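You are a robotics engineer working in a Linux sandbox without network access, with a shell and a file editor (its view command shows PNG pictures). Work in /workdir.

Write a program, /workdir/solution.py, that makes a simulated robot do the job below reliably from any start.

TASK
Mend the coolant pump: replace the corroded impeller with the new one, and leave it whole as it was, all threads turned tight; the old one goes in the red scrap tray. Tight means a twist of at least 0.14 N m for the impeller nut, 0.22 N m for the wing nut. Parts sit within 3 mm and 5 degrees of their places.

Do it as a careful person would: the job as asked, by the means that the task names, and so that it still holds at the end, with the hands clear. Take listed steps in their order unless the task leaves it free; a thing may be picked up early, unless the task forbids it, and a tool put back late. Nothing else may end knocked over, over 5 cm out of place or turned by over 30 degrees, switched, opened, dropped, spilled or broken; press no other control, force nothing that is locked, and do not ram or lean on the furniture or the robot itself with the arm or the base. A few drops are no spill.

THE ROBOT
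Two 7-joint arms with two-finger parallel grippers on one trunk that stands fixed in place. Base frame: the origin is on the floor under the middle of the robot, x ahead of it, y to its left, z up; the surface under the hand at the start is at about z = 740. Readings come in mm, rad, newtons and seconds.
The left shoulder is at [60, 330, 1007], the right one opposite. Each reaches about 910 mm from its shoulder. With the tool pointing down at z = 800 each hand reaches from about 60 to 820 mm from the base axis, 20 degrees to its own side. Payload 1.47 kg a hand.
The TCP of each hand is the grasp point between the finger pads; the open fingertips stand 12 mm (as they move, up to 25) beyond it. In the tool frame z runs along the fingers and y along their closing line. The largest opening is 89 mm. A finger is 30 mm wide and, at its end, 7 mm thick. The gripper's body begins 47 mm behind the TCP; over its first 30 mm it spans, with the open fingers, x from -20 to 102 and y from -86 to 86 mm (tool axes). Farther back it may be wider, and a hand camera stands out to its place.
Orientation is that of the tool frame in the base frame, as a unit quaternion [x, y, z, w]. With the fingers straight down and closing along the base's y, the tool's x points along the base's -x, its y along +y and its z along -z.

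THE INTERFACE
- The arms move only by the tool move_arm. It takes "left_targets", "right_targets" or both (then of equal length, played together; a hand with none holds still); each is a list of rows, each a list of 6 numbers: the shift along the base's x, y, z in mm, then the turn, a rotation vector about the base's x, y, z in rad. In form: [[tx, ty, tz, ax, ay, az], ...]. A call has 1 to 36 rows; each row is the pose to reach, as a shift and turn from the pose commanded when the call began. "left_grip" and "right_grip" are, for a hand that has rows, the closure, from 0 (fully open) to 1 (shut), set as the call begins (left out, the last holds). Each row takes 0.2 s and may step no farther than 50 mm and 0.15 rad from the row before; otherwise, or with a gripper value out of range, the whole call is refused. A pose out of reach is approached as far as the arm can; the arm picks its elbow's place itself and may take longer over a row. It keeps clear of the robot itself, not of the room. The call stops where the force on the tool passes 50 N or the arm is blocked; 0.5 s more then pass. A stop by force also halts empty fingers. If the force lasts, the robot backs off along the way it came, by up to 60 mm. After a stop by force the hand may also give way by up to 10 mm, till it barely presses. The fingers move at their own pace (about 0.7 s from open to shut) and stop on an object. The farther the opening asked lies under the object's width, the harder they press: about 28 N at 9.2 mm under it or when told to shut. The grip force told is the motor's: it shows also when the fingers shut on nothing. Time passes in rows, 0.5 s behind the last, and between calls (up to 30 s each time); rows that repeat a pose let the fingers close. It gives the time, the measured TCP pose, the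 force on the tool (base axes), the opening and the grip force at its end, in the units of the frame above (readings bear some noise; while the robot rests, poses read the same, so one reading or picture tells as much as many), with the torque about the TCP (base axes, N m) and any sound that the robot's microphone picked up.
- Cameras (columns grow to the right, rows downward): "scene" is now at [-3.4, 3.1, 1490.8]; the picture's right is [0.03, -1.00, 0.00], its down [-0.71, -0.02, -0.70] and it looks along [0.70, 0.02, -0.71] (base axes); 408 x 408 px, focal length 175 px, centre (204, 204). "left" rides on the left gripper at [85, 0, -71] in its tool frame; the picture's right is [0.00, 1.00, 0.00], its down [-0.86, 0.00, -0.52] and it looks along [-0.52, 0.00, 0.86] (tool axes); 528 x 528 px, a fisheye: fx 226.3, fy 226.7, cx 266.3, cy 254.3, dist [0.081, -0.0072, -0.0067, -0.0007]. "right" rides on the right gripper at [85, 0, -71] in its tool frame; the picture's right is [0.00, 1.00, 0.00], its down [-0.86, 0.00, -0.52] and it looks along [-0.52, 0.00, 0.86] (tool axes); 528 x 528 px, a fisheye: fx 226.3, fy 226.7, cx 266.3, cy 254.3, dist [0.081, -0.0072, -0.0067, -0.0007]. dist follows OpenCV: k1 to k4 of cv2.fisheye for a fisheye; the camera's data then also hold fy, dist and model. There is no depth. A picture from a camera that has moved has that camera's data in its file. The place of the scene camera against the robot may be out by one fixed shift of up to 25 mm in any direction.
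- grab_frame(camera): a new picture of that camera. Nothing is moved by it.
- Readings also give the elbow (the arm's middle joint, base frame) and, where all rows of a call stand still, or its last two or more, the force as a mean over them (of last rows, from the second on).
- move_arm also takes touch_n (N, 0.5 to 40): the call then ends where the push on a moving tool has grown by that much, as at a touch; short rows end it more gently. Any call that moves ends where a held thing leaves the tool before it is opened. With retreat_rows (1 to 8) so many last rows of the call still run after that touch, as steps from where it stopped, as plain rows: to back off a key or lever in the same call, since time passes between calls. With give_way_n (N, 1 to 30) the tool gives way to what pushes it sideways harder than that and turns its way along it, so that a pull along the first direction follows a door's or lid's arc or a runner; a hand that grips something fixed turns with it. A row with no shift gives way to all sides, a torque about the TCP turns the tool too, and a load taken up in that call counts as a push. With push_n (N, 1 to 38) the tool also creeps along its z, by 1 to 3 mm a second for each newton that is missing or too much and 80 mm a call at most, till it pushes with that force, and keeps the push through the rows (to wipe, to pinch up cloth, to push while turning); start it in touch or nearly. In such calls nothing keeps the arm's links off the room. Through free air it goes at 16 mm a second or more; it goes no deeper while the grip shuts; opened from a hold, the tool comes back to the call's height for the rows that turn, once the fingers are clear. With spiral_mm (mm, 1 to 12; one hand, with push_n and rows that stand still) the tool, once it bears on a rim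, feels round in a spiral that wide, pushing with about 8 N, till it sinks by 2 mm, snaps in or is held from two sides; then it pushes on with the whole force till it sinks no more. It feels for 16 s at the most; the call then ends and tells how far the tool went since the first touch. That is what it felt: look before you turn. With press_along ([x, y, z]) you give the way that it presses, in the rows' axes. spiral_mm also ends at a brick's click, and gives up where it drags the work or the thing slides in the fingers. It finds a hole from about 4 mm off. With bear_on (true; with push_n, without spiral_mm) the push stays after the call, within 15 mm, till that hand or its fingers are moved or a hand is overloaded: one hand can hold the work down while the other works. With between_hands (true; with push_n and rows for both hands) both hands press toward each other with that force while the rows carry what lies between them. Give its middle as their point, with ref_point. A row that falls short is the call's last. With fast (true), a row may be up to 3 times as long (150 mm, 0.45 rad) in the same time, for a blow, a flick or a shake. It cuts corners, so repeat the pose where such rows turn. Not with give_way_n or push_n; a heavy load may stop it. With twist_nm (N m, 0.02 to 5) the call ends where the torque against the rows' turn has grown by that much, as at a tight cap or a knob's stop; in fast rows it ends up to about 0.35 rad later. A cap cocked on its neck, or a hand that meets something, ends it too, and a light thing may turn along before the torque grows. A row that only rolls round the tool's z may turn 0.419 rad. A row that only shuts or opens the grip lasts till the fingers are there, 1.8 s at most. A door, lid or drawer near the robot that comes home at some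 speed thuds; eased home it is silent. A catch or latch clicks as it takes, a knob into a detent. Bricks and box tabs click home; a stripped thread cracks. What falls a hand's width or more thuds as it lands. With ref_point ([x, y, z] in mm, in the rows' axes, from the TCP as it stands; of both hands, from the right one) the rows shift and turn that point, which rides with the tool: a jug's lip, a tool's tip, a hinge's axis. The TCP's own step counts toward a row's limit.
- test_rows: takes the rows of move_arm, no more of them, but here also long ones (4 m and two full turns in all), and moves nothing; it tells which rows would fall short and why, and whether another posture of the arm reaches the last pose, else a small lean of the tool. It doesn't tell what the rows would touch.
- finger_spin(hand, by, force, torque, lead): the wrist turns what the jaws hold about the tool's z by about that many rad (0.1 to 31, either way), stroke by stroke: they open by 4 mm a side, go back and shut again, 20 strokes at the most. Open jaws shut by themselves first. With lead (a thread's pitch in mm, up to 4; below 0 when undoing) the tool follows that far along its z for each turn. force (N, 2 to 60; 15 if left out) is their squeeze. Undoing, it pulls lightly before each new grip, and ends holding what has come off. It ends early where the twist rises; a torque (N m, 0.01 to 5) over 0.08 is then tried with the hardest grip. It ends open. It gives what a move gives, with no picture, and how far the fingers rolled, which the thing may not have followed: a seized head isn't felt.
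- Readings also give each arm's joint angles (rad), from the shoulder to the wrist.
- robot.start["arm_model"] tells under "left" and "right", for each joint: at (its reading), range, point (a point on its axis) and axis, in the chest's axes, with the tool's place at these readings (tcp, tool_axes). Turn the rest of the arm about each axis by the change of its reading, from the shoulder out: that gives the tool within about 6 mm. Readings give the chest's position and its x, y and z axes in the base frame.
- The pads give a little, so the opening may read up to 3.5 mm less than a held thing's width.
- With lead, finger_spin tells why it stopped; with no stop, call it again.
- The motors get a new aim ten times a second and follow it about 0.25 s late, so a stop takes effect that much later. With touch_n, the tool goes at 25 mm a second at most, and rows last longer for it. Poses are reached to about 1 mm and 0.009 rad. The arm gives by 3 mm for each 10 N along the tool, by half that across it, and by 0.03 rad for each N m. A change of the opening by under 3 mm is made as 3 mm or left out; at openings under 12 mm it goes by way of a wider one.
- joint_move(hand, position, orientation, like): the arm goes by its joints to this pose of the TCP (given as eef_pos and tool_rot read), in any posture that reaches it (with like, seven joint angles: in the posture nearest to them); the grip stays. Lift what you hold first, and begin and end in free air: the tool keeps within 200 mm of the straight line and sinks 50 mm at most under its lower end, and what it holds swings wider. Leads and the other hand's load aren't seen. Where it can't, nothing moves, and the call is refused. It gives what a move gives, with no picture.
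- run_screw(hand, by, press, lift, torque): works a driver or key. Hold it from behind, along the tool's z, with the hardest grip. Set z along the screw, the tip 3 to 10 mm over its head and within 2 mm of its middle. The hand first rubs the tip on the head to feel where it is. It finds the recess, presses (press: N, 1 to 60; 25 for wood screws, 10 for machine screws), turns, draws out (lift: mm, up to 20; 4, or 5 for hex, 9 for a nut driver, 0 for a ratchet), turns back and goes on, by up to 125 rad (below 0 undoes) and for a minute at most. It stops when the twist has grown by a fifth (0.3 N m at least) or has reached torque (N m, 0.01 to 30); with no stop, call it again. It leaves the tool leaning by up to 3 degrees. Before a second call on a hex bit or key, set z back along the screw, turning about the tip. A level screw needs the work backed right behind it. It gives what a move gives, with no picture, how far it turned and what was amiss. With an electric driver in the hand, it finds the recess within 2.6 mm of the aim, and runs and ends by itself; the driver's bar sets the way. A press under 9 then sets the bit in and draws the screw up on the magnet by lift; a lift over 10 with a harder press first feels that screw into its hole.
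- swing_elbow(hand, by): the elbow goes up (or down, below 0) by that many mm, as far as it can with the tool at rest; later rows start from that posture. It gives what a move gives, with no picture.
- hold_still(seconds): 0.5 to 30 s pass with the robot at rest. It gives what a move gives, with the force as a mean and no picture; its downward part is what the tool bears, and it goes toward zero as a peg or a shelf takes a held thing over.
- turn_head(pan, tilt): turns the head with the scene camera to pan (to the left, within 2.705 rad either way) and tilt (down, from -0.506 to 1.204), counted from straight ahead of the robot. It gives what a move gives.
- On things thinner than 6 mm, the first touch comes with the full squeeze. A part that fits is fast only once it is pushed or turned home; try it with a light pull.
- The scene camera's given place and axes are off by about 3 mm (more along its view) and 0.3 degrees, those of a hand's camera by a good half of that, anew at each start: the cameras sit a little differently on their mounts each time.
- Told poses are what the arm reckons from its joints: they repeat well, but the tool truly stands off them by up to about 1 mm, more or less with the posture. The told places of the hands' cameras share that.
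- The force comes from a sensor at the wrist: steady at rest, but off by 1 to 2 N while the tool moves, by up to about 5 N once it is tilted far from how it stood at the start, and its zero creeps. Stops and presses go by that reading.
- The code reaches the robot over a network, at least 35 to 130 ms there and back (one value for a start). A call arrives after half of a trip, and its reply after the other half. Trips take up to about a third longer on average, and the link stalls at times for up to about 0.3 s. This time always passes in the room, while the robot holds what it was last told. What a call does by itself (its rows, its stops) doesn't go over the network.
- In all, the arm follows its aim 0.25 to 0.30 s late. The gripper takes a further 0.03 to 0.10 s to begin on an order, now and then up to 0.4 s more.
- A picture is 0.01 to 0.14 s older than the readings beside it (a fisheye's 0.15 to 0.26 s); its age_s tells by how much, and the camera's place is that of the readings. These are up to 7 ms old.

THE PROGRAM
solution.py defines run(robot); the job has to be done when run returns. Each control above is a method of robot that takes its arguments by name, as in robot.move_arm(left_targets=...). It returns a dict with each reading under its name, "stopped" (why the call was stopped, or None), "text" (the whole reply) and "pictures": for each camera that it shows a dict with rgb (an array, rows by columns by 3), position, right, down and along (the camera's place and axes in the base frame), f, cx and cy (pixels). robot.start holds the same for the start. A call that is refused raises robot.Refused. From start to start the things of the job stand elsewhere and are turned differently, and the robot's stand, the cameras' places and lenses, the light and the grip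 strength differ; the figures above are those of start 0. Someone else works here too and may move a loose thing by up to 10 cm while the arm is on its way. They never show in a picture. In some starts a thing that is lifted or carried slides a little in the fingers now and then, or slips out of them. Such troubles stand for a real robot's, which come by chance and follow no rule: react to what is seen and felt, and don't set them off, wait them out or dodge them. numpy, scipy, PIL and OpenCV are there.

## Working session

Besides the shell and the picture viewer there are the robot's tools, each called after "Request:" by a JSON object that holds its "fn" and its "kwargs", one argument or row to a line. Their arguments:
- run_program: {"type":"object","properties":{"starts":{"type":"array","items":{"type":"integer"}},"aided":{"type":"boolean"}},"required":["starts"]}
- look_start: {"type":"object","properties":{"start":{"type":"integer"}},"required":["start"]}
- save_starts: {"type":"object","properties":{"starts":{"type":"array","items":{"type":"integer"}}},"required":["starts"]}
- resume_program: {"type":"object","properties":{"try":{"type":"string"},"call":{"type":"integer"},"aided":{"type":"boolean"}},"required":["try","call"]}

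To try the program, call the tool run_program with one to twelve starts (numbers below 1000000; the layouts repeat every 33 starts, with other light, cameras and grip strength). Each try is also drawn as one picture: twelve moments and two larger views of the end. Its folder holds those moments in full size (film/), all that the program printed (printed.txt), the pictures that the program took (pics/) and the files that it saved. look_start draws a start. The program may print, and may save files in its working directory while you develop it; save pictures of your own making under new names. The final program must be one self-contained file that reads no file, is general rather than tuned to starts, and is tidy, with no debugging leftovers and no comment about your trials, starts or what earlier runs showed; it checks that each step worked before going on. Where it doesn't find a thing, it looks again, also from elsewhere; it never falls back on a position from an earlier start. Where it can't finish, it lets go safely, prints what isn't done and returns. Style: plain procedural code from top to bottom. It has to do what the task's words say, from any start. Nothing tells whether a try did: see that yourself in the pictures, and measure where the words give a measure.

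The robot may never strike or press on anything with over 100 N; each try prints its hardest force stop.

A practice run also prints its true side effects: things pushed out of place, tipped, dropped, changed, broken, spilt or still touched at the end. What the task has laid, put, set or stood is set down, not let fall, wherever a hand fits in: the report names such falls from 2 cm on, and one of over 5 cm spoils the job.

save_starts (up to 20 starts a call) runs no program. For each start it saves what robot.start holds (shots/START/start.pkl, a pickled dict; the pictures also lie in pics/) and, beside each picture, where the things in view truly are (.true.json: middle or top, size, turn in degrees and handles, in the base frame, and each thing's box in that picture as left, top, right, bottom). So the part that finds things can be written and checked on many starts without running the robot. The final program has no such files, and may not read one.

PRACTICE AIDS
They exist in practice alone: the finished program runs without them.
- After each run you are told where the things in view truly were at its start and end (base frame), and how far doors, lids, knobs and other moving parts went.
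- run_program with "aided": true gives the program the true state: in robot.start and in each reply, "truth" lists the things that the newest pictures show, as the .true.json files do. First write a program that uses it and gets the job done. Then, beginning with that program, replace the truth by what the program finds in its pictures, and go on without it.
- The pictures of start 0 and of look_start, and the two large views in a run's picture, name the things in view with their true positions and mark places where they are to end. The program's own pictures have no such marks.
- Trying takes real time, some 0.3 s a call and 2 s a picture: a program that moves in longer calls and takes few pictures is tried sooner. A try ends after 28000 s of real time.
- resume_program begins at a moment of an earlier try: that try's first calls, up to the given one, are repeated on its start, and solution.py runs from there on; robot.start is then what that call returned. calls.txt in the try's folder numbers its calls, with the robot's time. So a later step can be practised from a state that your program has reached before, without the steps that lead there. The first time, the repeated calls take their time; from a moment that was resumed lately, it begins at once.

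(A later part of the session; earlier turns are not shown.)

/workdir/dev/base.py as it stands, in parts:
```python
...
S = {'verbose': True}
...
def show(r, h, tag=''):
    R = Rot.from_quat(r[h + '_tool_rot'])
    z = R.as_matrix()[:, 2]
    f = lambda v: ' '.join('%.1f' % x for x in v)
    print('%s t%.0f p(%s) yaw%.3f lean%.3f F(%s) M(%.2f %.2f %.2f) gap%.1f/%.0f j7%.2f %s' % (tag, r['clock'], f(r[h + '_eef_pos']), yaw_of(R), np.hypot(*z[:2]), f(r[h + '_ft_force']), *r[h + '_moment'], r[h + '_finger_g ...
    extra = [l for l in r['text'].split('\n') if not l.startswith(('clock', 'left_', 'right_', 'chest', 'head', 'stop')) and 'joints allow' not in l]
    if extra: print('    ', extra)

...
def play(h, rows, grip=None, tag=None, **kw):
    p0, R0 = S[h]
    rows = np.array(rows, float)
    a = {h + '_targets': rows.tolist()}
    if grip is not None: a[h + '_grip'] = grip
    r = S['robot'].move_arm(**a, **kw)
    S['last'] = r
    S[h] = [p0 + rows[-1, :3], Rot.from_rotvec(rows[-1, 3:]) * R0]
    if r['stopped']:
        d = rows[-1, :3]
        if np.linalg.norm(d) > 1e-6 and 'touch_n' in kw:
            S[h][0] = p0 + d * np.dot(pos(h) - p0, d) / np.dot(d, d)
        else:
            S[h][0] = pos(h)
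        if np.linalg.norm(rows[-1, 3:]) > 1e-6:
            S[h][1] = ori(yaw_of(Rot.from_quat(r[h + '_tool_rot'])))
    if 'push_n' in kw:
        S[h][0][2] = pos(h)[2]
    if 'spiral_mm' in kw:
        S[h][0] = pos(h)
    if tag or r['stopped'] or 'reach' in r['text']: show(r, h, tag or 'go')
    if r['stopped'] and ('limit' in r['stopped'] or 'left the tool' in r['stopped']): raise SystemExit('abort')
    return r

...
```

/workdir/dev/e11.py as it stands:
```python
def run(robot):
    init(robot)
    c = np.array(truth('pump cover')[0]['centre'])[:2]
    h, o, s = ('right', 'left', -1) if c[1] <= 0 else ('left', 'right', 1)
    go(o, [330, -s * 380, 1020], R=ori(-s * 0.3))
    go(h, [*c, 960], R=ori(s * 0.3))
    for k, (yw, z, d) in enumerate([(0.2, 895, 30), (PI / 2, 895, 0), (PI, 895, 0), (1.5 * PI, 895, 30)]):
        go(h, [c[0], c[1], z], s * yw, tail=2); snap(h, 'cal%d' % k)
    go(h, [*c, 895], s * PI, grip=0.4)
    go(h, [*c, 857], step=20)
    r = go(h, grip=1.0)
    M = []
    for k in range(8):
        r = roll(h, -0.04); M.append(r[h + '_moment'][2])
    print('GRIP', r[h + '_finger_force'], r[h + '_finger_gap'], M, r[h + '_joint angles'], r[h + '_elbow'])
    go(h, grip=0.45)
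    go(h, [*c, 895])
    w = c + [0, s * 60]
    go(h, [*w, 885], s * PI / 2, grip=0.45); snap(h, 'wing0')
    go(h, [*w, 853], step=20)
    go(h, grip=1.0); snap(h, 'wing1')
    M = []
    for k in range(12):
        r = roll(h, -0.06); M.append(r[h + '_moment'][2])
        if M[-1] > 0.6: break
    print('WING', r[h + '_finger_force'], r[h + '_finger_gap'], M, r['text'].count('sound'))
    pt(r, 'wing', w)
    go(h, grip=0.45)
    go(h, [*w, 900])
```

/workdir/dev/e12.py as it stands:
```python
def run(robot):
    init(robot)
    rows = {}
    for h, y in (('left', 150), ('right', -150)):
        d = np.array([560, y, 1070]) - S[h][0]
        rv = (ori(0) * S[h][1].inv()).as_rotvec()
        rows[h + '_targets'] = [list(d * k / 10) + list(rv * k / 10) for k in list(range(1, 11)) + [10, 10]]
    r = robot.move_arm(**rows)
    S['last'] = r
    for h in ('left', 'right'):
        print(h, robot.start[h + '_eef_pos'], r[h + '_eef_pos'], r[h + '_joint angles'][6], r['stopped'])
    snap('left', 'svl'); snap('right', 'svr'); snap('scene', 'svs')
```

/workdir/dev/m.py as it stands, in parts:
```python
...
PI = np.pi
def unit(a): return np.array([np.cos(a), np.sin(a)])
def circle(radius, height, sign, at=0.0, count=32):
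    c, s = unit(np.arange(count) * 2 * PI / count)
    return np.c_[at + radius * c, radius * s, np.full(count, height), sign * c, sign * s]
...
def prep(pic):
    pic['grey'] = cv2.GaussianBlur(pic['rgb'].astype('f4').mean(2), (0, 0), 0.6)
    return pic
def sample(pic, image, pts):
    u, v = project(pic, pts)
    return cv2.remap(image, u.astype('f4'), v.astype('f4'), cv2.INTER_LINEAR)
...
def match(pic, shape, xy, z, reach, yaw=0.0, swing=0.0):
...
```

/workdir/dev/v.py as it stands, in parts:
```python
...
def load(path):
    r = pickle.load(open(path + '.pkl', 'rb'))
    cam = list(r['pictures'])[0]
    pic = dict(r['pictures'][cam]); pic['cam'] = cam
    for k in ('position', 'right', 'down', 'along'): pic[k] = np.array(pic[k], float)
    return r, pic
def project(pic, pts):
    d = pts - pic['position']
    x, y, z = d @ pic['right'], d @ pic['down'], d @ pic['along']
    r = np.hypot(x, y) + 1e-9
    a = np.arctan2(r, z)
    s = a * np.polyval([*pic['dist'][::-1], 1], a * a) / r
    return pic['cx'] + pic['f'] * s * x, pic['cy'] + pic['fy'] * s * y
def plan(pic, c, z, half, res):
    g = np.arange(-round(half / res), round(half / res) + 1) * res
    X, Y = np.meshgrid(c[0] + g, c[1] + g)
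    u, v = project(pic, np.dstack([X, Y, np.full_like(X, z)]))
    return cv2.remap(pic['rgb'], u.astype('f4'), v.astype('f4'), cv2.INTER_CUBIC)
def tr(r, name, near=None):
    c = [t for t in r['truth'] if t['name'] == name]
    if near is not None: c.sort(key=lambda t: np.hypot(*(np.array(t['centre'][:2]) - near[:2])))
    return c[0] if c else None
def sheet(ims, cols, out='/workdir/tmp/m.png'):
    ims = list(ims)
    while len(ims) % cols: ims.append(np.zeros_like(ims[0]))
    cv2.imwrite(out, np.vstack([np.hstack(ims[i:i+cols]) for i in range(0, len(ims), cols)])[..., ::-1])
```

```bash
cd /workdir && cat >> dev/m.py <<'EOF'
def fit_hole(pic, xy, z, radius, span=1.6, sign=1):
    from scipy.optimize import least_squares
    n = unit(np.arange(48) * 2 * PI / 48).T
    for _ in range(2):
        r = radius + np.linspace(-span, span, 33)
        pts = xy + n[:, None] * r[:, None]
        slope = sign * np.gradient(sample(pic, pic['grey'], np.dstack([pts, np.full(pts.shape[:2], z)])), axis=1)
        w = np.clip(slope - 0.5 * slope.max(1, keepdims=True), 0, None)
        edge = w @ r / (w.sum(1) + 1e-9)
        ok = slope.max(1) > 0.35 * np.median(slope.max(1))
        ok &= w.sum(1) > 0
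        f = least_squares(lambda x: (n @ x[:2] + x[2] - edge)[ok], [0, 0, radius], loss='cauchy', f_scale=0.15)
        pts = xy + n * edge[:, None]
        xy, radius = xy + f.x[:2], f.x[2]
    return xy, radius, np.median(np.abs(f.fun)), pts
EOF
cat > tmp/a.py <<'EOF'
import sys,time; sys.path.insert(0,'/workdir/dev')
from v import *
from m import *
from scipy.optimize import least_squares
np.set_printoptions(precision=2,suppress=True,linewidth=150)
ims=[]
for s in (1,7,14,19,37,44,60,75):
    d=f'/workdir/runs/018_start{s}/'
    obs=[];sc=[];yw=[]
    for n in range(4):
        r,p=load(d+'cal%d'%n); h=p['cam']; prep(p)
        c=np.array(tr(r,'pump cover')['centre'])[:2]
        xy,_,q=match(p,circle(13,36,1),c+[5,-7],819,20)
        xy,rad,e,pts=fit_hole(p,xy,855,13.5)
        im=plan(p,c,855,20,0.2)
        for q in pts: cv2.circle(im,tuple(np.round((q-c+20)/0.2).astype(int).tolist()),1,(0,255,0),-1)
        if s in (1,7,19): ims.append(im)
        R=Rot.from_quat(r[h+'_tool_rot'])
        obs.append((xy,p['position'],R)); sc+= [rad,e]
    def res(x):
        o=[]
        for xy,cam,R in obs:
            ray=np.r_[xy,855]-cam
            c2=cam+R.apply(x[2:])
            o+=list((c2+ray*(855-c2[2])/ray[2])[:2]-x[:2])
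        return np.r_[o,0.1*x[2:]]
    f=least_squares(res,np.r_[c,0,0,0])
    print(s,h,'err',f.x[:2]-c,'off',f.x[2:],'res',f.fun[:8],np.array(sc))
sheet(ims,4)
EOF
time python3 tmp/a.py
```

```text
1 left err [ 0.33 -0.41] off [-0.39  1.21  0.02] res [ 0.2   0.14 -0.14 -0.43 -0.15  0.35  0.09 -0.05] [13.71  0.14 13.2   0.15 13.66  0.15 13.73  0.06]
7 right err [0.67 0.92] off [-0.98  0.3  -0.44] res [-0.13  0.28 -0.05 -0.53  0.29  0.31 -0.11 -0.06] [13.36  0.16 13.34  0.1  12.85  0.14 12.88  0.14]
14 left err [-0.24  0.41] off [-1.04 -0.39 -0.58] res [-0.12  0.36  0.1  -0.18  0.12  0.16 -0.11 -0.33] [12.88  0.18 12.79  0.13 12.93  0.16 13.15  0.08]
19 left err [0.32 0.54] off [-0.86  2.28 -0.44] res [-0.16 -0.08 -0.21  0.14  0.29  0.26  0.08 -0.32] [13.09  0.25 12.92  0.15 12.88  0.16 13.28  0.09]
37 right err [0.52 1.06] off [0.2  2.13 0.68] res [-0.27  0.25  0.14 -0.53  0.13  0.36 -0.   -0.08] [13.91  0.17 14.12  0.12 13.68  0.21 13.69  0.19]
44 left err [-0.21  0.05] off [-1.79  0.53 -1.25] res [-0.02  0.02 -0.04 -0.07  0.01  0.11  0.04 -0.07] [13.21  0.28 13.09  0.16 13.01  0.19 13.46  0.13]
60 left err [-0.13  0.13] off [-2.12 -1.93 -1.37] res [-0.26  0.18  0.12 -0.05  0.05  0.17  0.09 -0.29] [13.02  0.17 12.92  0.11 13.13  0.19 13.43  0.16]
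75 right err [ 1.69 -0.09] off [-1.95  0.67 -1.3 ] res [-0.05  0.1  -0.04 -0.27  0.21  0.17 -0.12 -0.  ] [13.1   0.2  13.39  0.1  12.95  0.12 13.02  0.2 ]
real	0m1.158s
user	0m1.209s
sys	0m0.138s
```

View /workdir/tmp/m.png

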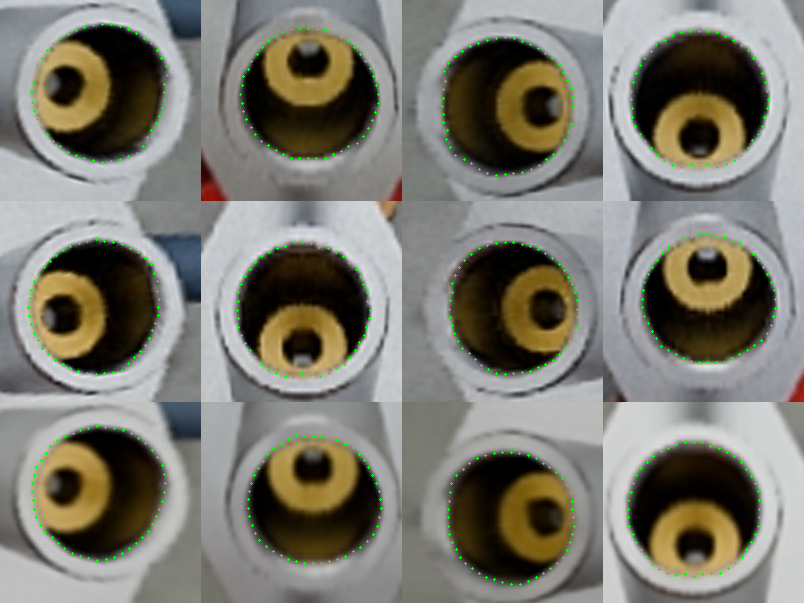

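```bash
cd /workdir && cat > tmp/a.py <<'EOF'
import sys,time; sys.path.insert(0,'/workdir/dev')
from v import *
ims=[]
def add(path,name,h,near=None,half=25):
    r,p=load('/workdir/runs/'+path)
    t=tr(r,name,near)
    if t is None: print('none',path,name); return
    print(path,name,t['centre'],t['yaw'],t['foot_top_z'],np.round(p['position']))
    im=plan(p,t['centre'],t['foot_top_z'][0]+h,half,half/100)
    im[100,::4]=(0,255,0); im[::4,100]=(0,255,0)
    ims.append(im)
add('009_start2/wing_on_table','wing nut',11,np.array([440,-200]))
add('009_start2/held_wing','wing nut',11,np.array([585,-160]))
add('009_start2/nut_table','wing nut',11,np.array([440,-200]))
add('009_start2/nut_table','wing nut',11,np.array([440,-100]))
add('009_start2/open1','wing nut',11,np.array([440,-200]))
add('009_start2/open1','wing nut',11,np.array([440,-100]))
add('009_start2/nut_table','impeller nut',14)
add('009_start2/held_nut','impeller nut',14)
add('014_start2/nut_held','impeller nut',14)
add('013_start2/new2','new impeller',25,half=35)
add('013_start2/new_held','new impeller',25,half=35)
add('013_start2/old_held','corroded impeller',25,half=35)
add('013_start2/old_tray','corroded impeller',25,half=35)
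add('013_start2/old_tray2','corroded impeller',25,half=35)
add('009_start2/cover_held','pump cover',7,half=80)
add('009_start2/cover_held','pump cover',36)
add('016_start2/cover_held','pump cover',7,half=80)
add('016_start2/cover_held','pump cover',36)
sheet(ims,6)
EOF
time python3 tmp/a.py
```

```text
009_start2/wing_on_table wing nut [440.0, -239.0, 750.0] 2.0 [740.0, 760.0] [ 440. -156.  871.]
009_start2/held_wing wing nut [585.0, -159.0, 878.0] 2.0 [867.0, 888.0] [585. -76. 966.]
009_start2/nut_table wing nut [440.0, -239.0, 750.0] 2.0 [740.0, 760.0] [ 501. -205.  871.]
009_start2/nut_table wing nut [439.0, -149.0, 750.0] 1.0 [740.0, 760.0] [ 501. -205.  871.]
009_start2/open1 wing nut [440.0, -239.0, 750.0] 2.0 [740.0, 760.0] [ 501. -102.  971.]
009_start2/open1 wing nut [439.0, -149.0, 750.0] 1.0 [740.0, 760.0] [ 501. -102.  971.]
009_start2/nut_table impeller nut [500.0, -290.0, 747.0] 176.0 [740.0, 754.0] [ 501. -205.  871.]
009_start2/held_nut impeller nut [585.0, -100.0, 874.0] 175.0 [867.0, 881.0] [585. -15. 965.]
014_start2/nut_held impeller nut [500.0, -290.0, 869.0] 175.0 [862.0, 876.0] [ 500. -205.  962.]
013_start2/new2 new impeller [632.0, -209.0, 753.0] -175.0 [740.0, 765.0] [ 633. -125.  881.]
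013_start2/new_held new impeller [632.0, -209.0, 875.0] -175.0 [862.0, 887.0] [ 633. -125.  972.]
013_start2/old_held corroded impeller [585.0, -100.0, 874.0] -87.0 [861.0, 886.0] [585. -16. 971.]
013_start2/old_tray corroded impeller [565.0, 55.0, 757.0] -87.0 [744.0, 769.0] [565. 138. 870.]
013_start2/old_tray2 corroded impeller [565.0, 55.0, 757.0] -87.0 [744.0, 769.0] [480.  53. 960.]
009_start2/cover_held pump cover [585.0, -100.0, 870.0] -90.0 [852.0, 888.0] [ 501. -101.  960.]
009_start2/cover_held pump cover [585.0, -100.0, 870.0] -90.0 [852.0, 888.0] [ 501. -101.  960.]
016_start2/cover_held pump cover [587.0, -101.0, 880.0] -90.0 [862.0, 899.0] [ 501. -102.  971.]
016_start2/cover_held pump cover [587.0, -101.0, 880.0] -90.0 [862.0, 899.0] [ 501. -102.  971.]
real	0m0.211s
user	0m0.264s
sys	0m0.040s
```

View /workdir/tmp/m.png

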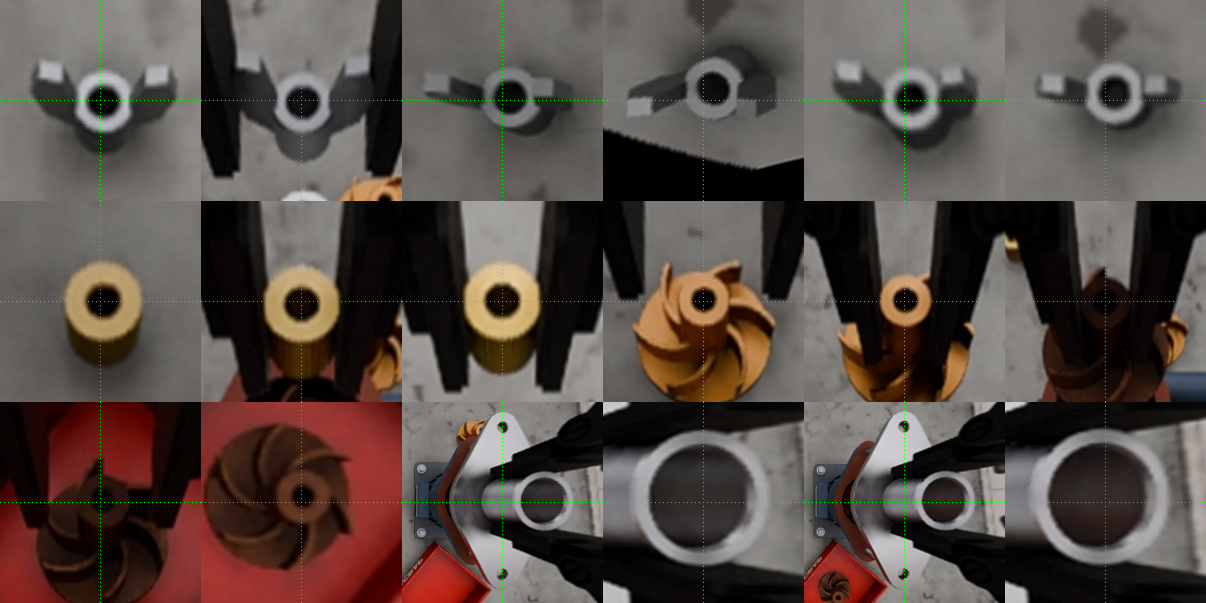

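```bash
cd /workdir && cat > tmp/a.py <<'EOF'
import sys,time,glob; sys.path.insert(0,'/workdir/dev')
from v import *
np.set_printoptions(precision=2,suppress=True,linewidth=170)
def norm(p):
    rgb=p['rgb'].astype('f4'); s=rgb[60:270:3,100:430:3].reshape(-1,3)
    s=s[(np.ptp(s,axis=1)<0.25*s.max(1))&(s.max(1)>45)]
    return rgb/np.median(s,0), np.median(s,0)
def stat(p,c,z,rad,r0=0):
    im,t=norm(p)
    g=np.mgrid[-rad:rad:1.,-rad:rad:1.].reshape(2,-1).T; d=np.hypot(*g.T); g=g[(d<rad)&(d>=r0)]
    u,v=project(p,np.c_[g+c[:2],np.full(len(g),z)])
    px=im[np.clip(v.round().astype(int),0,527),np.clip(u.round().astype(int),0,527)]
    r,g,b=px.T
    q=lambda x: np.percentile(x,[10,50,90])
    return 'tab',t.round(),'r',q(r),'sat',q((r-b)/(r+0.05)),'hue',q((g-b)/(np.abs(r-b)+0.02))
for d in sorted(glob.glob('/workdir/runs/019_start*')):
    try: r,p=load(d+'/svr'); r2,p2=load(d+'/svl')
    except Exception: continue
    t=tr(r,'new impeller') or tr(r2,'new impeller')
    print('imp ',*stat(p if t['centre'][1]<tr(r,'pump cover')['centre'][1] else p2,np.array(t['centre']),750,22))
for d in sorted(glob.glob('/workdir/runs/019_start*')):
    try: r,p=load(d+'/svl')
    except Exception: continue
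    t=tr(r,'red scrap tray')
    print('tray',*stat(p,np.array(t['top']),744,45))
for path,name,h,rad,r0 in [('009_start2/nut_table','impeller nut',14,9,5),('009_start2/nut_table','impeller nut',0,9,5),('013_start2/empty2','impeller nut',8,8,0),('013_start2/empty2','corroded impeller',8,24,0),('013_start2/old_tray2','corroded impeller',8,24,0),('013_start2/old_tray','corroded impeller',8,24,0),('013_start2/new2','new impeller',8,24,0)]:
    r,p=load('/workdir/runs/'+path); t=tr(r,name)
    if t: print(name,*stat(p,np.array(t['centre']),t['foot_top_z'][0]+h,rad,r0))
r,p=load('/workdir/runs/013_start2/empty1'); print('gasket',*stat(p,np.array([585,-100.]),819,39,34))
EOF
time python3 tmp/a.py
```

```text
imp  tab [138. 134. 130.] r [0.64 0.96 1.17] sat [0.64 0.78 0.92] hue [0.43 0.5  0.53]
imp  tab [117. 121. 120.] r [0.73 1.08 1.32] sat [0.51 0.65 0.84] hue [0.43 0.47 0.49]
imp  tab [121. 126. 125.] r [1.12 1.45 1.56] sat [0.52 0.58 0.7 ] hue [0.47 0.49 0.5 ]
imp  tab [167. 163. 157.] r [0.65 0.99 1.19] sat [0.47 0.62 0.82] hue [0.42 0.46 0.48]
imp  tab [112. 118. 123.] r [0.44 0.86 1.18] sat [0.57 0.74 0.91] hue [0.31 0.45 0.49]
imp  tab [146. 144. 137.] r [0.47 0.9  1.2 ] sat [0.53 0.73 0.92] hue [0.3  0.47 0.51]
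imp  tab [145. 150. 148.] r [0.62 1.05 1.26] sat [0.42 0.54 0.76] hue [0.4  0.44 0.46]
imp  tab [137. 135. 133.] r [0.6  1.01 1.32] sat [0.51 0.67 0.91] hue [0.41 0.46 0.48]
imp  tab [141. 136. 130.] r [0.61 1.13 1.43] sat [0.46 0.63 0.9 ] hue [0.43 0.47 0.5 ]
imp  tab [147. 139. 134.] r [0.82 1.24 1.48] sat [0.45 0.59 0.84] hue [0.44 0.48 0.51]
imp  tab [149. 147. 137.] r [0.65 1.02 1.3 ] sat [0.44 0.7  0.92] hue [0.41 0.48 0.53]
tray tab [137. 134. 128.] r [1.28 1.36 1.43] sat [0.65 0.67 0.72] hue [0.03 0.05 0.07]
tray tab [122. 129. 128.] r [1.29 1.38 1.44] sat [0.63 0.66 0.7 ] hue [0.01 0.03 0.04]
tray tab [121. 126. 125.] r [1.16 1.38 1.45] sat [0.68 0.71 0.77] hue [0.02 0.03 0.05]
tray tab [161. 162. 163.] r [1.27 1.35 1.39] sat [0.58 0.61 0.67] hue [0.04 0.05 0.06]
tray tab [116. 124. 130.] r [1.26 1.41 1.5 ] sat [0.63 0.65 0.72] hue [-0.02 -0.    0.01]
tray tab [151. 146. 139.] r [1.25 1.34 1.4 ] sat [0.65 0.68 0.75] hue [0.04 0.06 0.07]
tray tab [153. 156. 162.] r [1.24 1.31 1.35] sat [0.57 0.59 0.65] hue [0.02 0.03 0.04]
tray tab [137. 135. 133.] r [1.26 1.36 1.42] sat [0.62 0.65 0.69] hue [0.01 0.02 0.03]
tray tab [141. 136. 130.] r [1.28 1.37 1.42] sat [0.61 0.64 0.67] hue [0.03 0.05 0.06]
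tray tab [147. 139. 134.] r [1.25 1.34 1.4 ] sat [0.68 0.72 0.79] hue [0.04 0.06 0.08]
tray tab [138. 134. 126.] r [1.26 1.36 1.42] sat [0.72 0.75 0.8 ] hue [0.06 0.08 0.09]
impeller nut tab [109. 106. 102.] r [1.5  1.68 1.71] sat [0.32 0.38 0.4 ] hue [0.62 0.64 0.65]
impeller nut tab [109. 106. 102.] r [0.3  0.4  1.67] sat [0.35 0.52 0.84] hue [0.5  0.62 0.65]
impeller nut tab [117. 114. 110.] r [0.12 1.07 1.73] sat [0.31 0.4  0.88] hue [0.11 0.63 0.65]
corroded impeller tab [117. 114. 110.] r [0.18 0.41 0.8 ] sat [0.52 0.63 0.8 ] hue [0.17 0.26 0.31]
corroded impeller tab [121. 118. 114.] r [0.22 0.44 0.74] sat [0.52 0.58 0.72] hue [0.21 0.28 0.31]
corroded impeller tab [114. 111. 107.] r [0.05 0.25 0.42] sat [0.47 0.58 0.73] hue [0.06 0.24 0.3 ]
new impeller tab [115. 113. 109.] r [0.42 1.03 1.7 ] sat [0.47 0.77 0.92] hue [0.3  0.47 0.52]
gasket tab [131. 128. 124.] r [0.76 0.83 0.89] sat [0.59 0.61 0.66] hue [0.16 0.17 0.19]
real	0m0.434s
user	0m0.363s
sys	0m0.115s
```

```bash
cd /workdir && cat > sol.py <<'EOF'
"""Mend the coolant pump: take it apart, swap the impeller and build it up again.

Lengths are in mm, angles in rad, places in the base frame. A pose of a hand is
[x, y, z, yaw, tilt]: at yaw 0 its camera is on the robot's side, and a tilt raises the camera.
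"""
from types import SimpleNamespace as Record

import cv2
import numpy as np
from scipy.optimize import least_squares
from scipy.spatial.transform import Rotation

PI = np.pi
TABLE = 740.0                   # height of the bench
FLANGE = 819.0                  # height of the pump's gasket
CARRY = 900.0                   # TCP height at which a held part clears the pump
HOVER = 45.0                    # height over a grip from which the hand looks and feels its way down
STUD = 60.0                     # from the pump's axis to each stud
PITCH = 1.25                    # of all three threads
FINGERTIP = 25.0                # how far the fingertips stand beyond the TCP
FULL_GAP = 88.9
CAMERA_OUT = 85.0               # from the TCP to the hand's camera, across the tool
STRETCH = 638.0                 # longest comfortable way from shoulder to wrist
ROLL_RANGE = (0.35, 5.1)        # yaw that the wrist allows, counted towards the arm's own side
TILTS = (0.0, 0.17, 0.26, 0.35, 0.44)
HUES = {'red': (-0.2, 0.13, 0.45, 0.35),      # lowest and highest hue, least saturation and red
        'brown': (0.16, 0.36, 0.35, 0.1),
        'orange': (0.36, 0.57, 0.38, 0.3),
        'brass': (0.55, 0.85, 0.24, 0.25)}

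job = Record()


class Unfinished(Exception):
    """The job cannot be taken further."""


class Dropped(Exception):
    """The held part has left the fingers."""


# ---------------------------------------------------------------- geometry

def unit(angle):
    return np.array([np.cos(angle), np.sin(angle)])


def turned(vector, angle):
    return vector[0] * unit(angle) + vector[1] * unit(angle + PI / 2)


def wrapped(angle, period=2 * PI):
    return (angle + period / 2) % period - period / 2


def distance(a, b):
    return np.linalg.norm(np.subtract(a, b), axis=-1)


def orientation(yaw, tilt):
    return Rotation.from_euler('ZY', [yaw, tilt]) * Rotation.from_quat([0, 1, 0, 0])


def circle(radius, height, sign, at=0.0):
    """Edge points (x, y, height, direction of growing brightness); sign 1 is a dark hole."""
    c, s = unit(np.arange(32) * PI / 16)
    return np.c_[at + radius * c, radius * s, np.full(32, height), sign * c, sign * s]


def cover_outline():
    """Edge points along the four straight sides of the cover's plate."""
    points = []
    for flip in ((1, 1), (1, -1), (-1, 1), (-1, -1)):
        normal = unit(np.arccos(28 / STUD)) * flip
        side = np.linspace(41 * normal, 13 * normal + [STUD * flip[0], 0], 10)[:-1]
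        points += [[*point, 7, *-normal] for point in side]
    return np.array(points)


COVER_OUTLINE = cover_outline()
COVER_HOLES = np.vstack([circle(4.5, 7, 1, at) for at in (-STUD, STUD)])


def make_part(name, **features):
    """A part's record.

    width: of what the fingers grip; gap: their opening to clear it; grip: TCP height over its foot;
    seat: height of its foot on the pump; entry: TCP height at which it meets its stud or shaft;
    posts: (place along its axis, radius, height) of its bulk; room: free radius it needs on the bench;
    blob: tone, edges and blur by which it is found from afar; bore: tone and edges of its hole.
    """
    return Record(name=name, xy=None, yaw=0.0, foot=TABLE, home=None, **features)


def make_parts():
    wing = dict(width=16, gap=50, grip=27, seat=826, entry=861, posts=[(0, 18, 20)], room=45,
                blob=('pale', circle(4.2, 11, 1), 0), bore=('pale', circle(4.2, 11, 1)), snug=0.12, tight=0.36)
    impeller = dict(width=19, gap=36, grip=39, seat=805, entry=877, posts=[(0, 29, 13), (0, 10, 25)], room=55,
                    bore=('bright', circle(4.2, 25, 1)))
    job.wings = [make_part(f'{which} wing nut', **wing) for which in ('first', 'second')]
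    job.old = make_part('corroded impeller', blob=('brown', circle(27, 6, -1), 5), **impeller)
    job.new = make_part('new impeller', blob=('orange', circle(27, 6, -1), 5), **impeller)
    job.nut = make_part('impeller nut', width=20, gap=36, grip=28, seat=830, entry=866, posts=[(0, 10, 14)], room=40,
                        blob=('brass', circle(10, 9, -1), 3), bore=('bright', circle(4.2, 14, 1)), snug=0.08, tight=0.15)
    job.cover = make_part('cover', width=36, gap=56, grip=38, seat=FLANGE, entry=875, room=90,
                          posts=[(0, 18, 36), (0, 41, 7), (-30, 27, 7), (30, 27, 7), (-STUD, 13, 7), (STUD, 13, 7)],
                          blob=('pale', circle(13, 36, 1), 0), bore=('pale', circle(13, 36, 1)))
    job.parts = [*job.wings, job.cover, job.nut, job.old, job.new]


# ---------------------------------------------------------------- readings and motion

def reading(arm, name):
    return np.array(job.reply[f'{arm.name}_{name}'], float)


def place(arm):
    return reading(arm, 'eef_pos') - arm.bias


def attitude(arm):
    return Rotation.from_quat(reading(arm, 'tool_rot'))


def heading(arm, near):
    """The measured yaw, on the turn nearest to the given one."""
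    across = attitude(arm).apply([0, 1, 0])
    return near + wrapped(np.arctan2(-across[0], across[1]) - near)


def push(arm):
    """Upward force on the tool since the fingers last closed; below 0 when it pulls."""
    return reading(arm, 'ft_force')[2] - arm.idle_force


def twist(arm):
    """Torque against a tightening turn since the fingers last closed."""
    return reading(arm, 'moment')[2] - arm.idle_torque


def send(arm, rows, gap=None, **stops):
    """Play rows; tells whether a touch or a twist ended them."""
    order = {f'{arm.name}_targets': np.asarray(rows, float).tolist(), **stops}
    if gap is not None:
        order[f'{arm.name}_grip'] = 1 - gap / FULL_GAP
    job.reply = job.robot.move_arm(**order)
    return job.reply['stopped']


def move(arm, xy=None, z=None, yaw=None, tilt=None, gap=None, step=40.0, turn=0.41, rest=0, **stops):
    """Set the fingers, then go straight to a pose. Tells whether a touch or twist asked for ended it."""
    start, goal = arm.pose, arm.pose.copy()
    for where, value in ((slice(2), xy), (2, z), (3, yaw), (4, tilt)):
        if value is not None:
            goal[where] = value
    span = goal - start
    if start[4] or goal[4]:
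        turn = min(turn, 0.14)
    count = int(np.ceil(max(np.linalg.norm(span[:3]) / step, np.hypot(*span[3:]) / turn)))
    count = min(count, 33)
    shares = [0] * (gap is not None or not count) + [k / count for k in range(1, count + 1)] + [1] * rest
    back = orientation(*start[3:]).inv()
    rows = [[*span[:3] * k, *(orientation(*start[3:] + span[3:] * k) * back).as_rotvec()] for k in shares]
    why = send(arm, rows, gap, **stops)
    arm.pose = goal
    if not why:
        return False
    felt = 'asked' in why
    if felt and 'touch_n' in stops:
        arm.pose[:3] = start[:3] + span[:3] * ((place(arm) - start[:3]) @ span[:3]) / (span[:3] @ span[:3])
    else:
        arm.pose[:3] = place(arm)
    if span[3]:
        arm.pose[3] = heading(arm, start[3] + span[3] / 2)
    if 'left the tool' in why:
        raise Dropped
    if not felt:
        raise Unfinished(f'the {arm.name} hand was stopped: {why}')
    return True


def settle(arm, within=1.0, tries=1):
    """In free air, take out what the hand stands off the pose that it is meant to have."""
    for _ in range(tries):
        shift = arm.pose[:3] - place(arm)
        lean = (orientation(*arm.pose[3:]) * attitude(arm).inv()).as_rotvec()
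        if max(np.linalg.norm(shift[:2]), abs(shift[2]) / 1.5) < within and np.linalg.norm(lean) < 0.008:
            return
        count = int(max(np.linalg.norm(shift) / 30, np.linalg.norm(lean) / 0.1)) + 1
        rows = np.linspace(0, np.r_[shift, lean], count + 1)[1:]
        send(arm, [*rows, rows[-1]])


def close(arm):
    """Shut the fingers; tells the width that they stop at."""
    arm.idle_force, arm.idle_torque = reading(arm, 'ft_force')[2], reading(arm, 'moment')[2]
    move(arm, gap=0)
    return reading(arm, 'finger_gap')


def holds(arm, part):
    return abs(reading(arm, 'finger_gap') - part.width) < 3.5


def rise(arm):
    if arm.pose[2] < CARRY - 1:
        move(arm, z=CARRY)


def travel(arm, xy, z, yaw, tilt=0.0, gap=None):
    """Go over the top of everything to a pose, turning at the end that is nearer to the robot."""
    if job.active not in (None, arm):
        withdraw(job.active)
    job.active = arm
    if distance(xy, arm.pose[:2]) > 8 or np.abs(arm.pose[3:] - [yaw, tilt]).max() > 0.15:
        rise(arm)
        level = max(z, CARRY)
        if xy[0] > arm.pose[0]:
            if np.abs(arm.pose[3:] - [yaw, tilt]).max() > 0.01:
                move(arm, yaw=yaw, tilt=tilt, gap=gap)
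                gap = None
            move(arm, xy, level, gap=gap)
        else:
            move(arm, xy, level, gap=gap)
            if np.abs(arm.pose[3:] - [yaw, tilt]).max() > 0.01:
                move(arm, yaw=yaw, tilt=tilt)
        gap = None
    move(arm, xy, z, yaw, tilt, gap, rest=1)
    settle(arm)


def withdraw(arm):
    rise(arm)
    move(arm, arm.rest[:2], arm.rest[2])
    if arm.pose[4]:
        move(arm, tilt=0.0)
    job.active = None


def make_arm(name, side):
    """Bring an arm to its resting place, with the wrist in the middle of its range."""
    arm = Record(name=name, side=side, shoulder=np.array([60, 330 * side, 1007.0]), bias=np.zeros(3),
                 lens=None, held=None, rest=np.array([330, 380 * side, 1030.0]), idle_force=0.0, idle_torque=0.0)
    try:
        job.reply = job.robot.joint_move(hand=name, position=arm.rest.tolist(),
                                         orientation=orientation(PI, 0).as_quat().tolist(),
                                         like=[0.2, -0.6, -0.3, 2.3, -0.2, 1.5, 0.0])
    except job.robot.Refused:
        pass
    arm.pose = np.r_[place(arm), heading(arm, side * (PI + reading(arm, 'joint angles')[6])), 0.0]
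    move(arm, arm.rest[:2], arm.rest[2], side * PI, gap=FULL_GAP)
    return arm


# ---------------------------------------------------------------- pictures

def look(arm):
    """A picture of the hand's camera, with its place corrected and the bench's grey scaled to 1."""
    view = Record(**job.robot.grab_frame(camera=arm.name)['pictures'][arm.name], tones={})
    view.position = view.position - arm.bias
    if arm.lens is not None:
        view.position += attitude(arm).apply(arm.lens)
    rgb = cv2.GaussianBlur(np.asarray(view.rgb, 'f4'), (0, 0), 0.6)
    pixels = rgb[60:270:3, 100:430:3].reshape(-1, 3)
    grey = pixels[(np.ptp(pixels, axis=1) < 0.25 * pixels.max(1)) & (pixels.max(1) > 40)]
    view.rgb = rgb / np.median(grey if len(grey) > 200 else pixels + 1, axis=0)
    return view


def tone(view, name):
    """The picture as one channel: its darkest, its brightest, or a mask of one colour."""
    if name not in view.tones:
        if name in HUES:
            r, g, b = cv2.split(cv2.GaussianBlur(view.rgb, (0, 0), 0.9))
            low, high, saturation, red = HUES[name]
            hue = (g - b) / (np.abs(r - b) + 0.02)
            mask = (low < hue) & (hue < high) & (r - b > saturation * (r + 0.05)) & (r > red)
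            view.tones[name] = cv2.GaussianBlur(mask.astype('f4'), (0, 0), 1.2)
        else:
            view.tones[name] = view.rgb.min(2) if name == 'pale' else view.rgb.max(2)
    return view.tones[name]


def project(view, points):
    offset = points - view.position
    x, y, z = (offset @ np.asarray(axis) for axis in (view.right, view.down, view.along))
    r = np.hypot(x, y) + 1e-9
    angle = np.arctan2(r, z)
    scale = angle * np.polyval([*view.dist[::-1], 1], angle * angle) / r
    return (view.cx + view.f * scale * x).astype('f4'), (view.cy + view.fy * scale * y).astype('f4')


def sample(view, name, points):
    return cv2.remap(tone(view, name), *project(view, points), cv2.INTER_LINEAR)


def at_height(xy, z):
    return np.concatenate([xy, np.broadcast_to(z, xy.shape[:-1])[..., None]], axis=-1)


def contrast(view, name, edges, poses, z, blur):
    """How well each pose (x, y, yaw) of a set of edges fits the picture, from -1 to 1."""
    scores = []
    for some in np.array_split(poses, len(poses) // 4000 + 1):
        c, s = unit(some[:, 2:])
        sides = []
        for shift in (blur, -blur):
            x, y = (edges[:, :2] + shift * edges[:, 3:]).T
            xy = some[:, None, :2] + np.dstack([c * x - s * y, s * x + c * y])
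            sides.append(sample(view, name, at_height(xy, z + edges[:, 2])))
        if name in HUES:
            scores.append((sides[0] - sides[1]).mean(1))
        else:
            scores.append(((sides[0] - sides[1]) / (sides[0] + sides[1] + 0.08)).mean(1))
    return np.concatenate(scores)


def match(view, name, edges, pose, z, reach, swing=0.0, blur=0.0, allowed=None):
    """The best pose of a set of edges within reach and swing of a guess, and its score."""
    size = np.abs(edges[:, :2]).max()
    pixel = distance([*pose[:2], z + edges[:, 2].max()], view.position) / view.f
    blur = step = max(blur, 1.2 * pixel, 1.0)
    while step > 0.15:
        n, m = int(np.ceil(reach / step)), int(np.ceil(swing * size / step))
        poses = pose + np.mgrid[-n:n + 1, -n:n + 1, -m:m + 1].reshape(3, -1).T * [step, step, step / size]
        if allowed:
            poses = poses[allowed(poses[:, :2])]
            if not len(poses):
                return pose, -1.0
        scores = contrast(view, name, edges, poses, z, blur)
        pose = poses[scores.argmax()]
        reach, swing, step = min(reach, step), min(swing, step / size), step / 3
    return pose, scores.max()


def refine(view, name, edges, pose, z):
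    """Fit a pose to the steepest slopes across a set of edges, to a fraction of a pixel."""
    pose, across = np.array(pose), np.linspace(-1.8, 1.8, 37)
    size = np.abs(edges[:, :2]).max()
    lever = (edges[:, 0] * edges[:, 4] - edges[:, 1] * edges[:, 3]) / size
    for _ in range(3):
        points, normals = (np.array([turned(v, pose[2]) for v in edges[:, k:k + 2]]) for k in (0, 3))
        lines = pose[:2] + points[:, None] + normals[:, None] * across[:, None]
        slope = np.gradient(sample(view, name, at_height(lines, z + edges[:, 2:3])), axis=1)
        peak = slope.max(1)
        weight = np.clip(slope - peak[:, None] / 2, 0, None) + 1e-9
        found = weight @ across / weight.sum(1)
        sharp = peak > max(0.35 * np.median(peak), 0)
        model = np.c_[normals, lever, np.ones(len(edges))][sharp]
        fit = least_squares(lambda x: np.r_[model @ x - found[sharp], x * [0.02, 0.02, 0.02, 0.3]],
                            np.zeros(4), loss='cauchy', f_scale=0.2)
        pose += fit.x[:3] / [1, 1, size]
    return pose


def measure(view, part, xy, foot, reach, yaw=0.0):
    """The pose (x, y, yaw) of an upright part's bore near a guess, or None."""
    pose, score = match(view, *part.bore, np.r_[xy, yaw], foot, reach)
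    if score < 0.22:
        return None
    return refine(view, *part.bore, pose, foot)


def cover_yaw(view, pose, foot, swing, edges):
    """The direction of the cover's long axis, nearest to the guess in pose; None if it does not show."""
    found, _ = match(view, 'pale', edges, pose, foot, 0, swing)
    found, score = match(view, 'pale', edges, found, foot, 2, 0.03)
    if score < 0.1:
        return None
    return pose[2] + wrapped(refine(view, 'pale', edges, found, foot)[2] - pose[2], PI)


def in_plain_view(view, points):
    """Which points the hand's own fingers and the picture's rim leave in view."""
    u, v = project(view, points)
    return (v < 272) & (np.hypot(u - view.cx, v - view.cy) < 240)


def behind_pump(view, points, margin):
    """Which points are hidden by the pump's flange or outlet."""
    hidden = np.zeros(points.shape[:-1], bool)
    for x, y, radius, top in pump_posts():
        if top > FLANGE - 5:
            share = (FLANGE - 3 - view.position[2]) / (points[..., 2:] - view.position[2])
            hidden |= distance(view.position[:2] + share * (points - view.position)[..., :2], [x, y]) < radius + margin
    return hidden


def spot(view, part, ruled_out=()):
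    """Look for a part anywhere on the bench in a picture and note its place; tells whether it shows."""
    name, edges, blur = part.blob
    taken = [(xy, 20) for xy in ruled_out]
    if name == 'pale':
        taken += [(other.xy + at * unit(other.yaw), radius + 4) for other in job.parts
                  if other is not part and other.xy is not None for at, radius, _ in other.posts]

    def allowed(xy):
        points = at_height(xy, part.foot + edges[0, 2])
        good = in_plain_view(view, points) & (xy[:, 0] < job.back) & (np.abs(xy[:, 1]) < 560)
        if job.pump is not None:
            good &= ~behind_pump(view, points, 3)
        for centre, radius in taken:
            good &= distance(xy, centre) > radius
        return good

    reach = min(1.1 * (view.position[2] - part.foot), 420)
    pose, score = match(view, name, edges, np.r_[view.position[:2], 0], part.foot, reach, 0, blur, allowed)
    if score < 0.3:
        return False
    if part is job.cover:
        yaw = cover_yaw(view, np.r_[pose[:2], part.yaw], part.foot, PI / 2, COVER_OUTLINE)
        if yaw is None:
            return False
        part.yaw = yaw
    part.xy = pose[:2]
    return True


def spot_tray(view):
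    """Look for the red tray and note its outline; tells whether most of it shows."""
    grid = view.position[:2] + 2.0 * np.dstack(np.meshgrid(*[np.arange(-230, 231)] * 2))
    points = at_height(grid, TABLE + 15)
    red = (sample(view, 'red', points) > 0.5) & ~behind_pump(view, points, 5) & (grid[..., 0] < job.back + 80)
    red = cv2.morphologyEx(red.astype('u1'), cv2.MORPH_OPEN, np.ones((3, 3)))
    _, labels, stats, _ = cv2.connectedComponentsWithStats(cv2.dilate(red, np.ones((7, 7))))
    if len(stats) < 2:
        return False
    patch = (labels == 1 + stats[1:, cv2.CC_STAT_AREA].argmax()) & (red > 0)
    outline = cv2.convexHull(grid[patch].astype('f4'))
    if not 9000 < cv2.contourArea(outline) < 22000:
        return False
    job.tray = Record(outline=outline, xy=np.array(cv2.minAreaRect(outline)[0]))
    return True


def depth_in_tray(xy):
    return cv2.pointPolygonTest(job.tray.outline, (float(xy[0]), float(xy[1])), True)


def lookouts(near=None):
    """Pictures of the bench from ever other places, beginning over a point of interest."""
    stations = [] if near is None else [(near + d, 950) for d in ((0, 0), (0, 130), (0, -130), (-130, 0))]
    stations += [((600, 0), 1080)] + [((x, y), 950) for x in (660, 440) for y in (-280, 0, 280)]
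    for (x, y), z in stations:
        xy = np.array([min(x, job.back - 50) - CAMERA_OUT, y], float)
        arm = min(job.arms, key=lambda a: distance(xy, a.shoulder[:2]) - 120 * (a is job.active))
        while stretch(arm, xy, z, PI, 0) > STRETCH:
            xy += 0.03 * (arm.shoulder[:2] - xy)
        xy[0] = max(xy[0], 250)
        travel(arm, xy, z, arm.side * PI)
        yield look(arm)


def search(part, ruled_out=()):
    if not any(spot(view, part, ruled_out) for view in lookouts(part.xy)):
        raise Unfinished(f'the {part.name} is nowhere to be seen')


def search_tray():
    if not any(spot_tray(view) for view in lookouts(job.tray and job.tray.xy)):
        raise Unfinished('the scrap tray is nowhere to be seen')


# ---------------------------------------------------------------- reach and clearance

def stretch(arm, xy, z, yaw, tilt):
    """The way from shoulder to wrist at a pose."""
    axis = orientation(yaw, tilt).apply([0, 0, 1])
    out = np.r_[xy, z] - 247 * axis - arm.shoulder
    along = out @ axis
    return np.hypot(along, np.linalg.norm(out - along * axis) - 76)


def pump_posts():
    """The pump's fixed bulk as upright cylinders (x, y, radius, top)."""
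    if job.pump is None:
        return []
    posts = [(0, 0, 41, FLANGE), (0, 0, 5, 839)]
    for s in (-1, 1):
        posts += [(30 * s, 0, 27, FLANGE), (STUD * s, 0, 13, FLANGE), (STUD * s, 0, 5, 839),
                  (15 * s, -38, 17, 805), (46 * s, 46, 14, 754), (46 * s, -46, 14, 754)]
    posts += [(19, out, 13, 822) for out in (45, 60, 75)]
    return [(*job.pump.xy + turned(post, job.pump.yaw), *post[2:]) for post in posts]


def obstacles(but):
    posts = pump_posts()
    for part in job.parts:
        if part is not but and part.xy is not None:
            posts += [(*part.xy + at * unit(part.yaw), radius, part.foot + top) for at, radius, top in part.posts]
    corners = cv2.boxPoints(cv2.minAreaRect(job.tray.outline))
    for a, b in zip(corners, np.roll(corners, 1, axis=0)):
        posts += [(*point, 3, TABLE + 25) for point in np.linspace(a, b, 10)]
    return np.array(posts)


def hand_points(gap):
    """Points on the fingers and on the gripper's body, in the tool frame; the camera's are the last."""
    points = [(x, s * (gap / 2 + out), z) for x in (-15, 0, 15) for s in (-1, 1)
              for out, z in ((0, FINGERTIP), (8, FINGERTIP), (17, 0), (30, -20), (42, -35))]
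    points += [(x, y, -47) for x in np.linspace(-20, 102, 9) for y in np.linspace(-86, 86, 13)]
    points += [(x, y, -77) for x in (-45, 0) for y in (-45, 0, 45)]
    points += [(102, y, -47) for y in (-20, 20)]
    return np.array(points, float)


def stance(arm, part, xy, foot, tilts=(0.0,), yaws=None):
    """The best (cost, yaw, tilt) for having a part in the fingers at a place, or None if there is none."""
    if yaws is None:
        yaws = arm.side * np.arange(*ROLL_RANGE, 0.13)
    z, posts, hand, choices = foot + part.grip, obstacles(part), hand_points(part.gap), []
    for tilt in tilts:
        for yaw in yaws:
            length = max(stretch(arm, xy, height, yaw, tilt) for height in (z, CARRY))
            if length > STRETCH or not ROLL_RANGE[0] <= arm.side * yaw <= ROLL_RANGE[1]:
                continue
            points = np.r_[xy, z] + orientation(yaw, tilt).apply(hand)
            clear = np.maximum(distance(points[:, None, :2], posts[:, :2]) - posts[:, 2],
                               2 * (points[:, 2:] - posts[:, 3])).min()
            if clear > 4:
                beyond = max(points[-2:, 0].max() - max(job.back - 20, xy[0] + 40), 0)
                cost = 3 * max(20 - clear, 0) + beyond + 120 * tilt + 0.5 * max(length - STRETCH + 15, 0)
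                choices.append((cost + 2 * abs(yaw - arm.pose[3]), yaw, tilt))
    return min(choices, default=None)


def free_spot(arm, part, taker, refused):
    """A clear place in front of the pump where this arm can put a part and the taker can fetch it."""
    others = [(p.xy, p.room) for p in job.parts if p is not part and p.xy is not None and p.foot < TABLE + 10]
    others += [(job.tray.xy, 100), (job.pump.xy, 125)] + [(xy, 20) for xy in refused]
    spots = job.pump.xy + np.mgrid[-260:-59:20, -360:361:20].reshape(2, -1).T
    for centre, room in others:
        spots = spots[distance(spots, centre) > room + part.room]
    yaws = arm.side * PI + np.linspace(-0.6, 0.6, 5) if part is job.cover else None
    for xy in spots[np.argsort(distance(spots, job.pump.xy + [-120, 60 * taker.side]))]:
        choice = stance(arm, part, xy, TABLE, arm.pose[4:], yaws)
        if choice and choice[0] < 15 + 120 * arm.pose[4] and stretch(taker, xy, CARRY, 0, 0) < STRETCH - 40:
            return xy, choice[1]
    raise Unfinished(f'there is no room to put down the {part.name}')


# ---------------------------------------------------------------- handling parts on the bench

def take(arm, part):
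    arm.held, part.xy = part, None
    part.grip_yaw = part.yaw - arm.pose[3]


def let_go(arm, foot):
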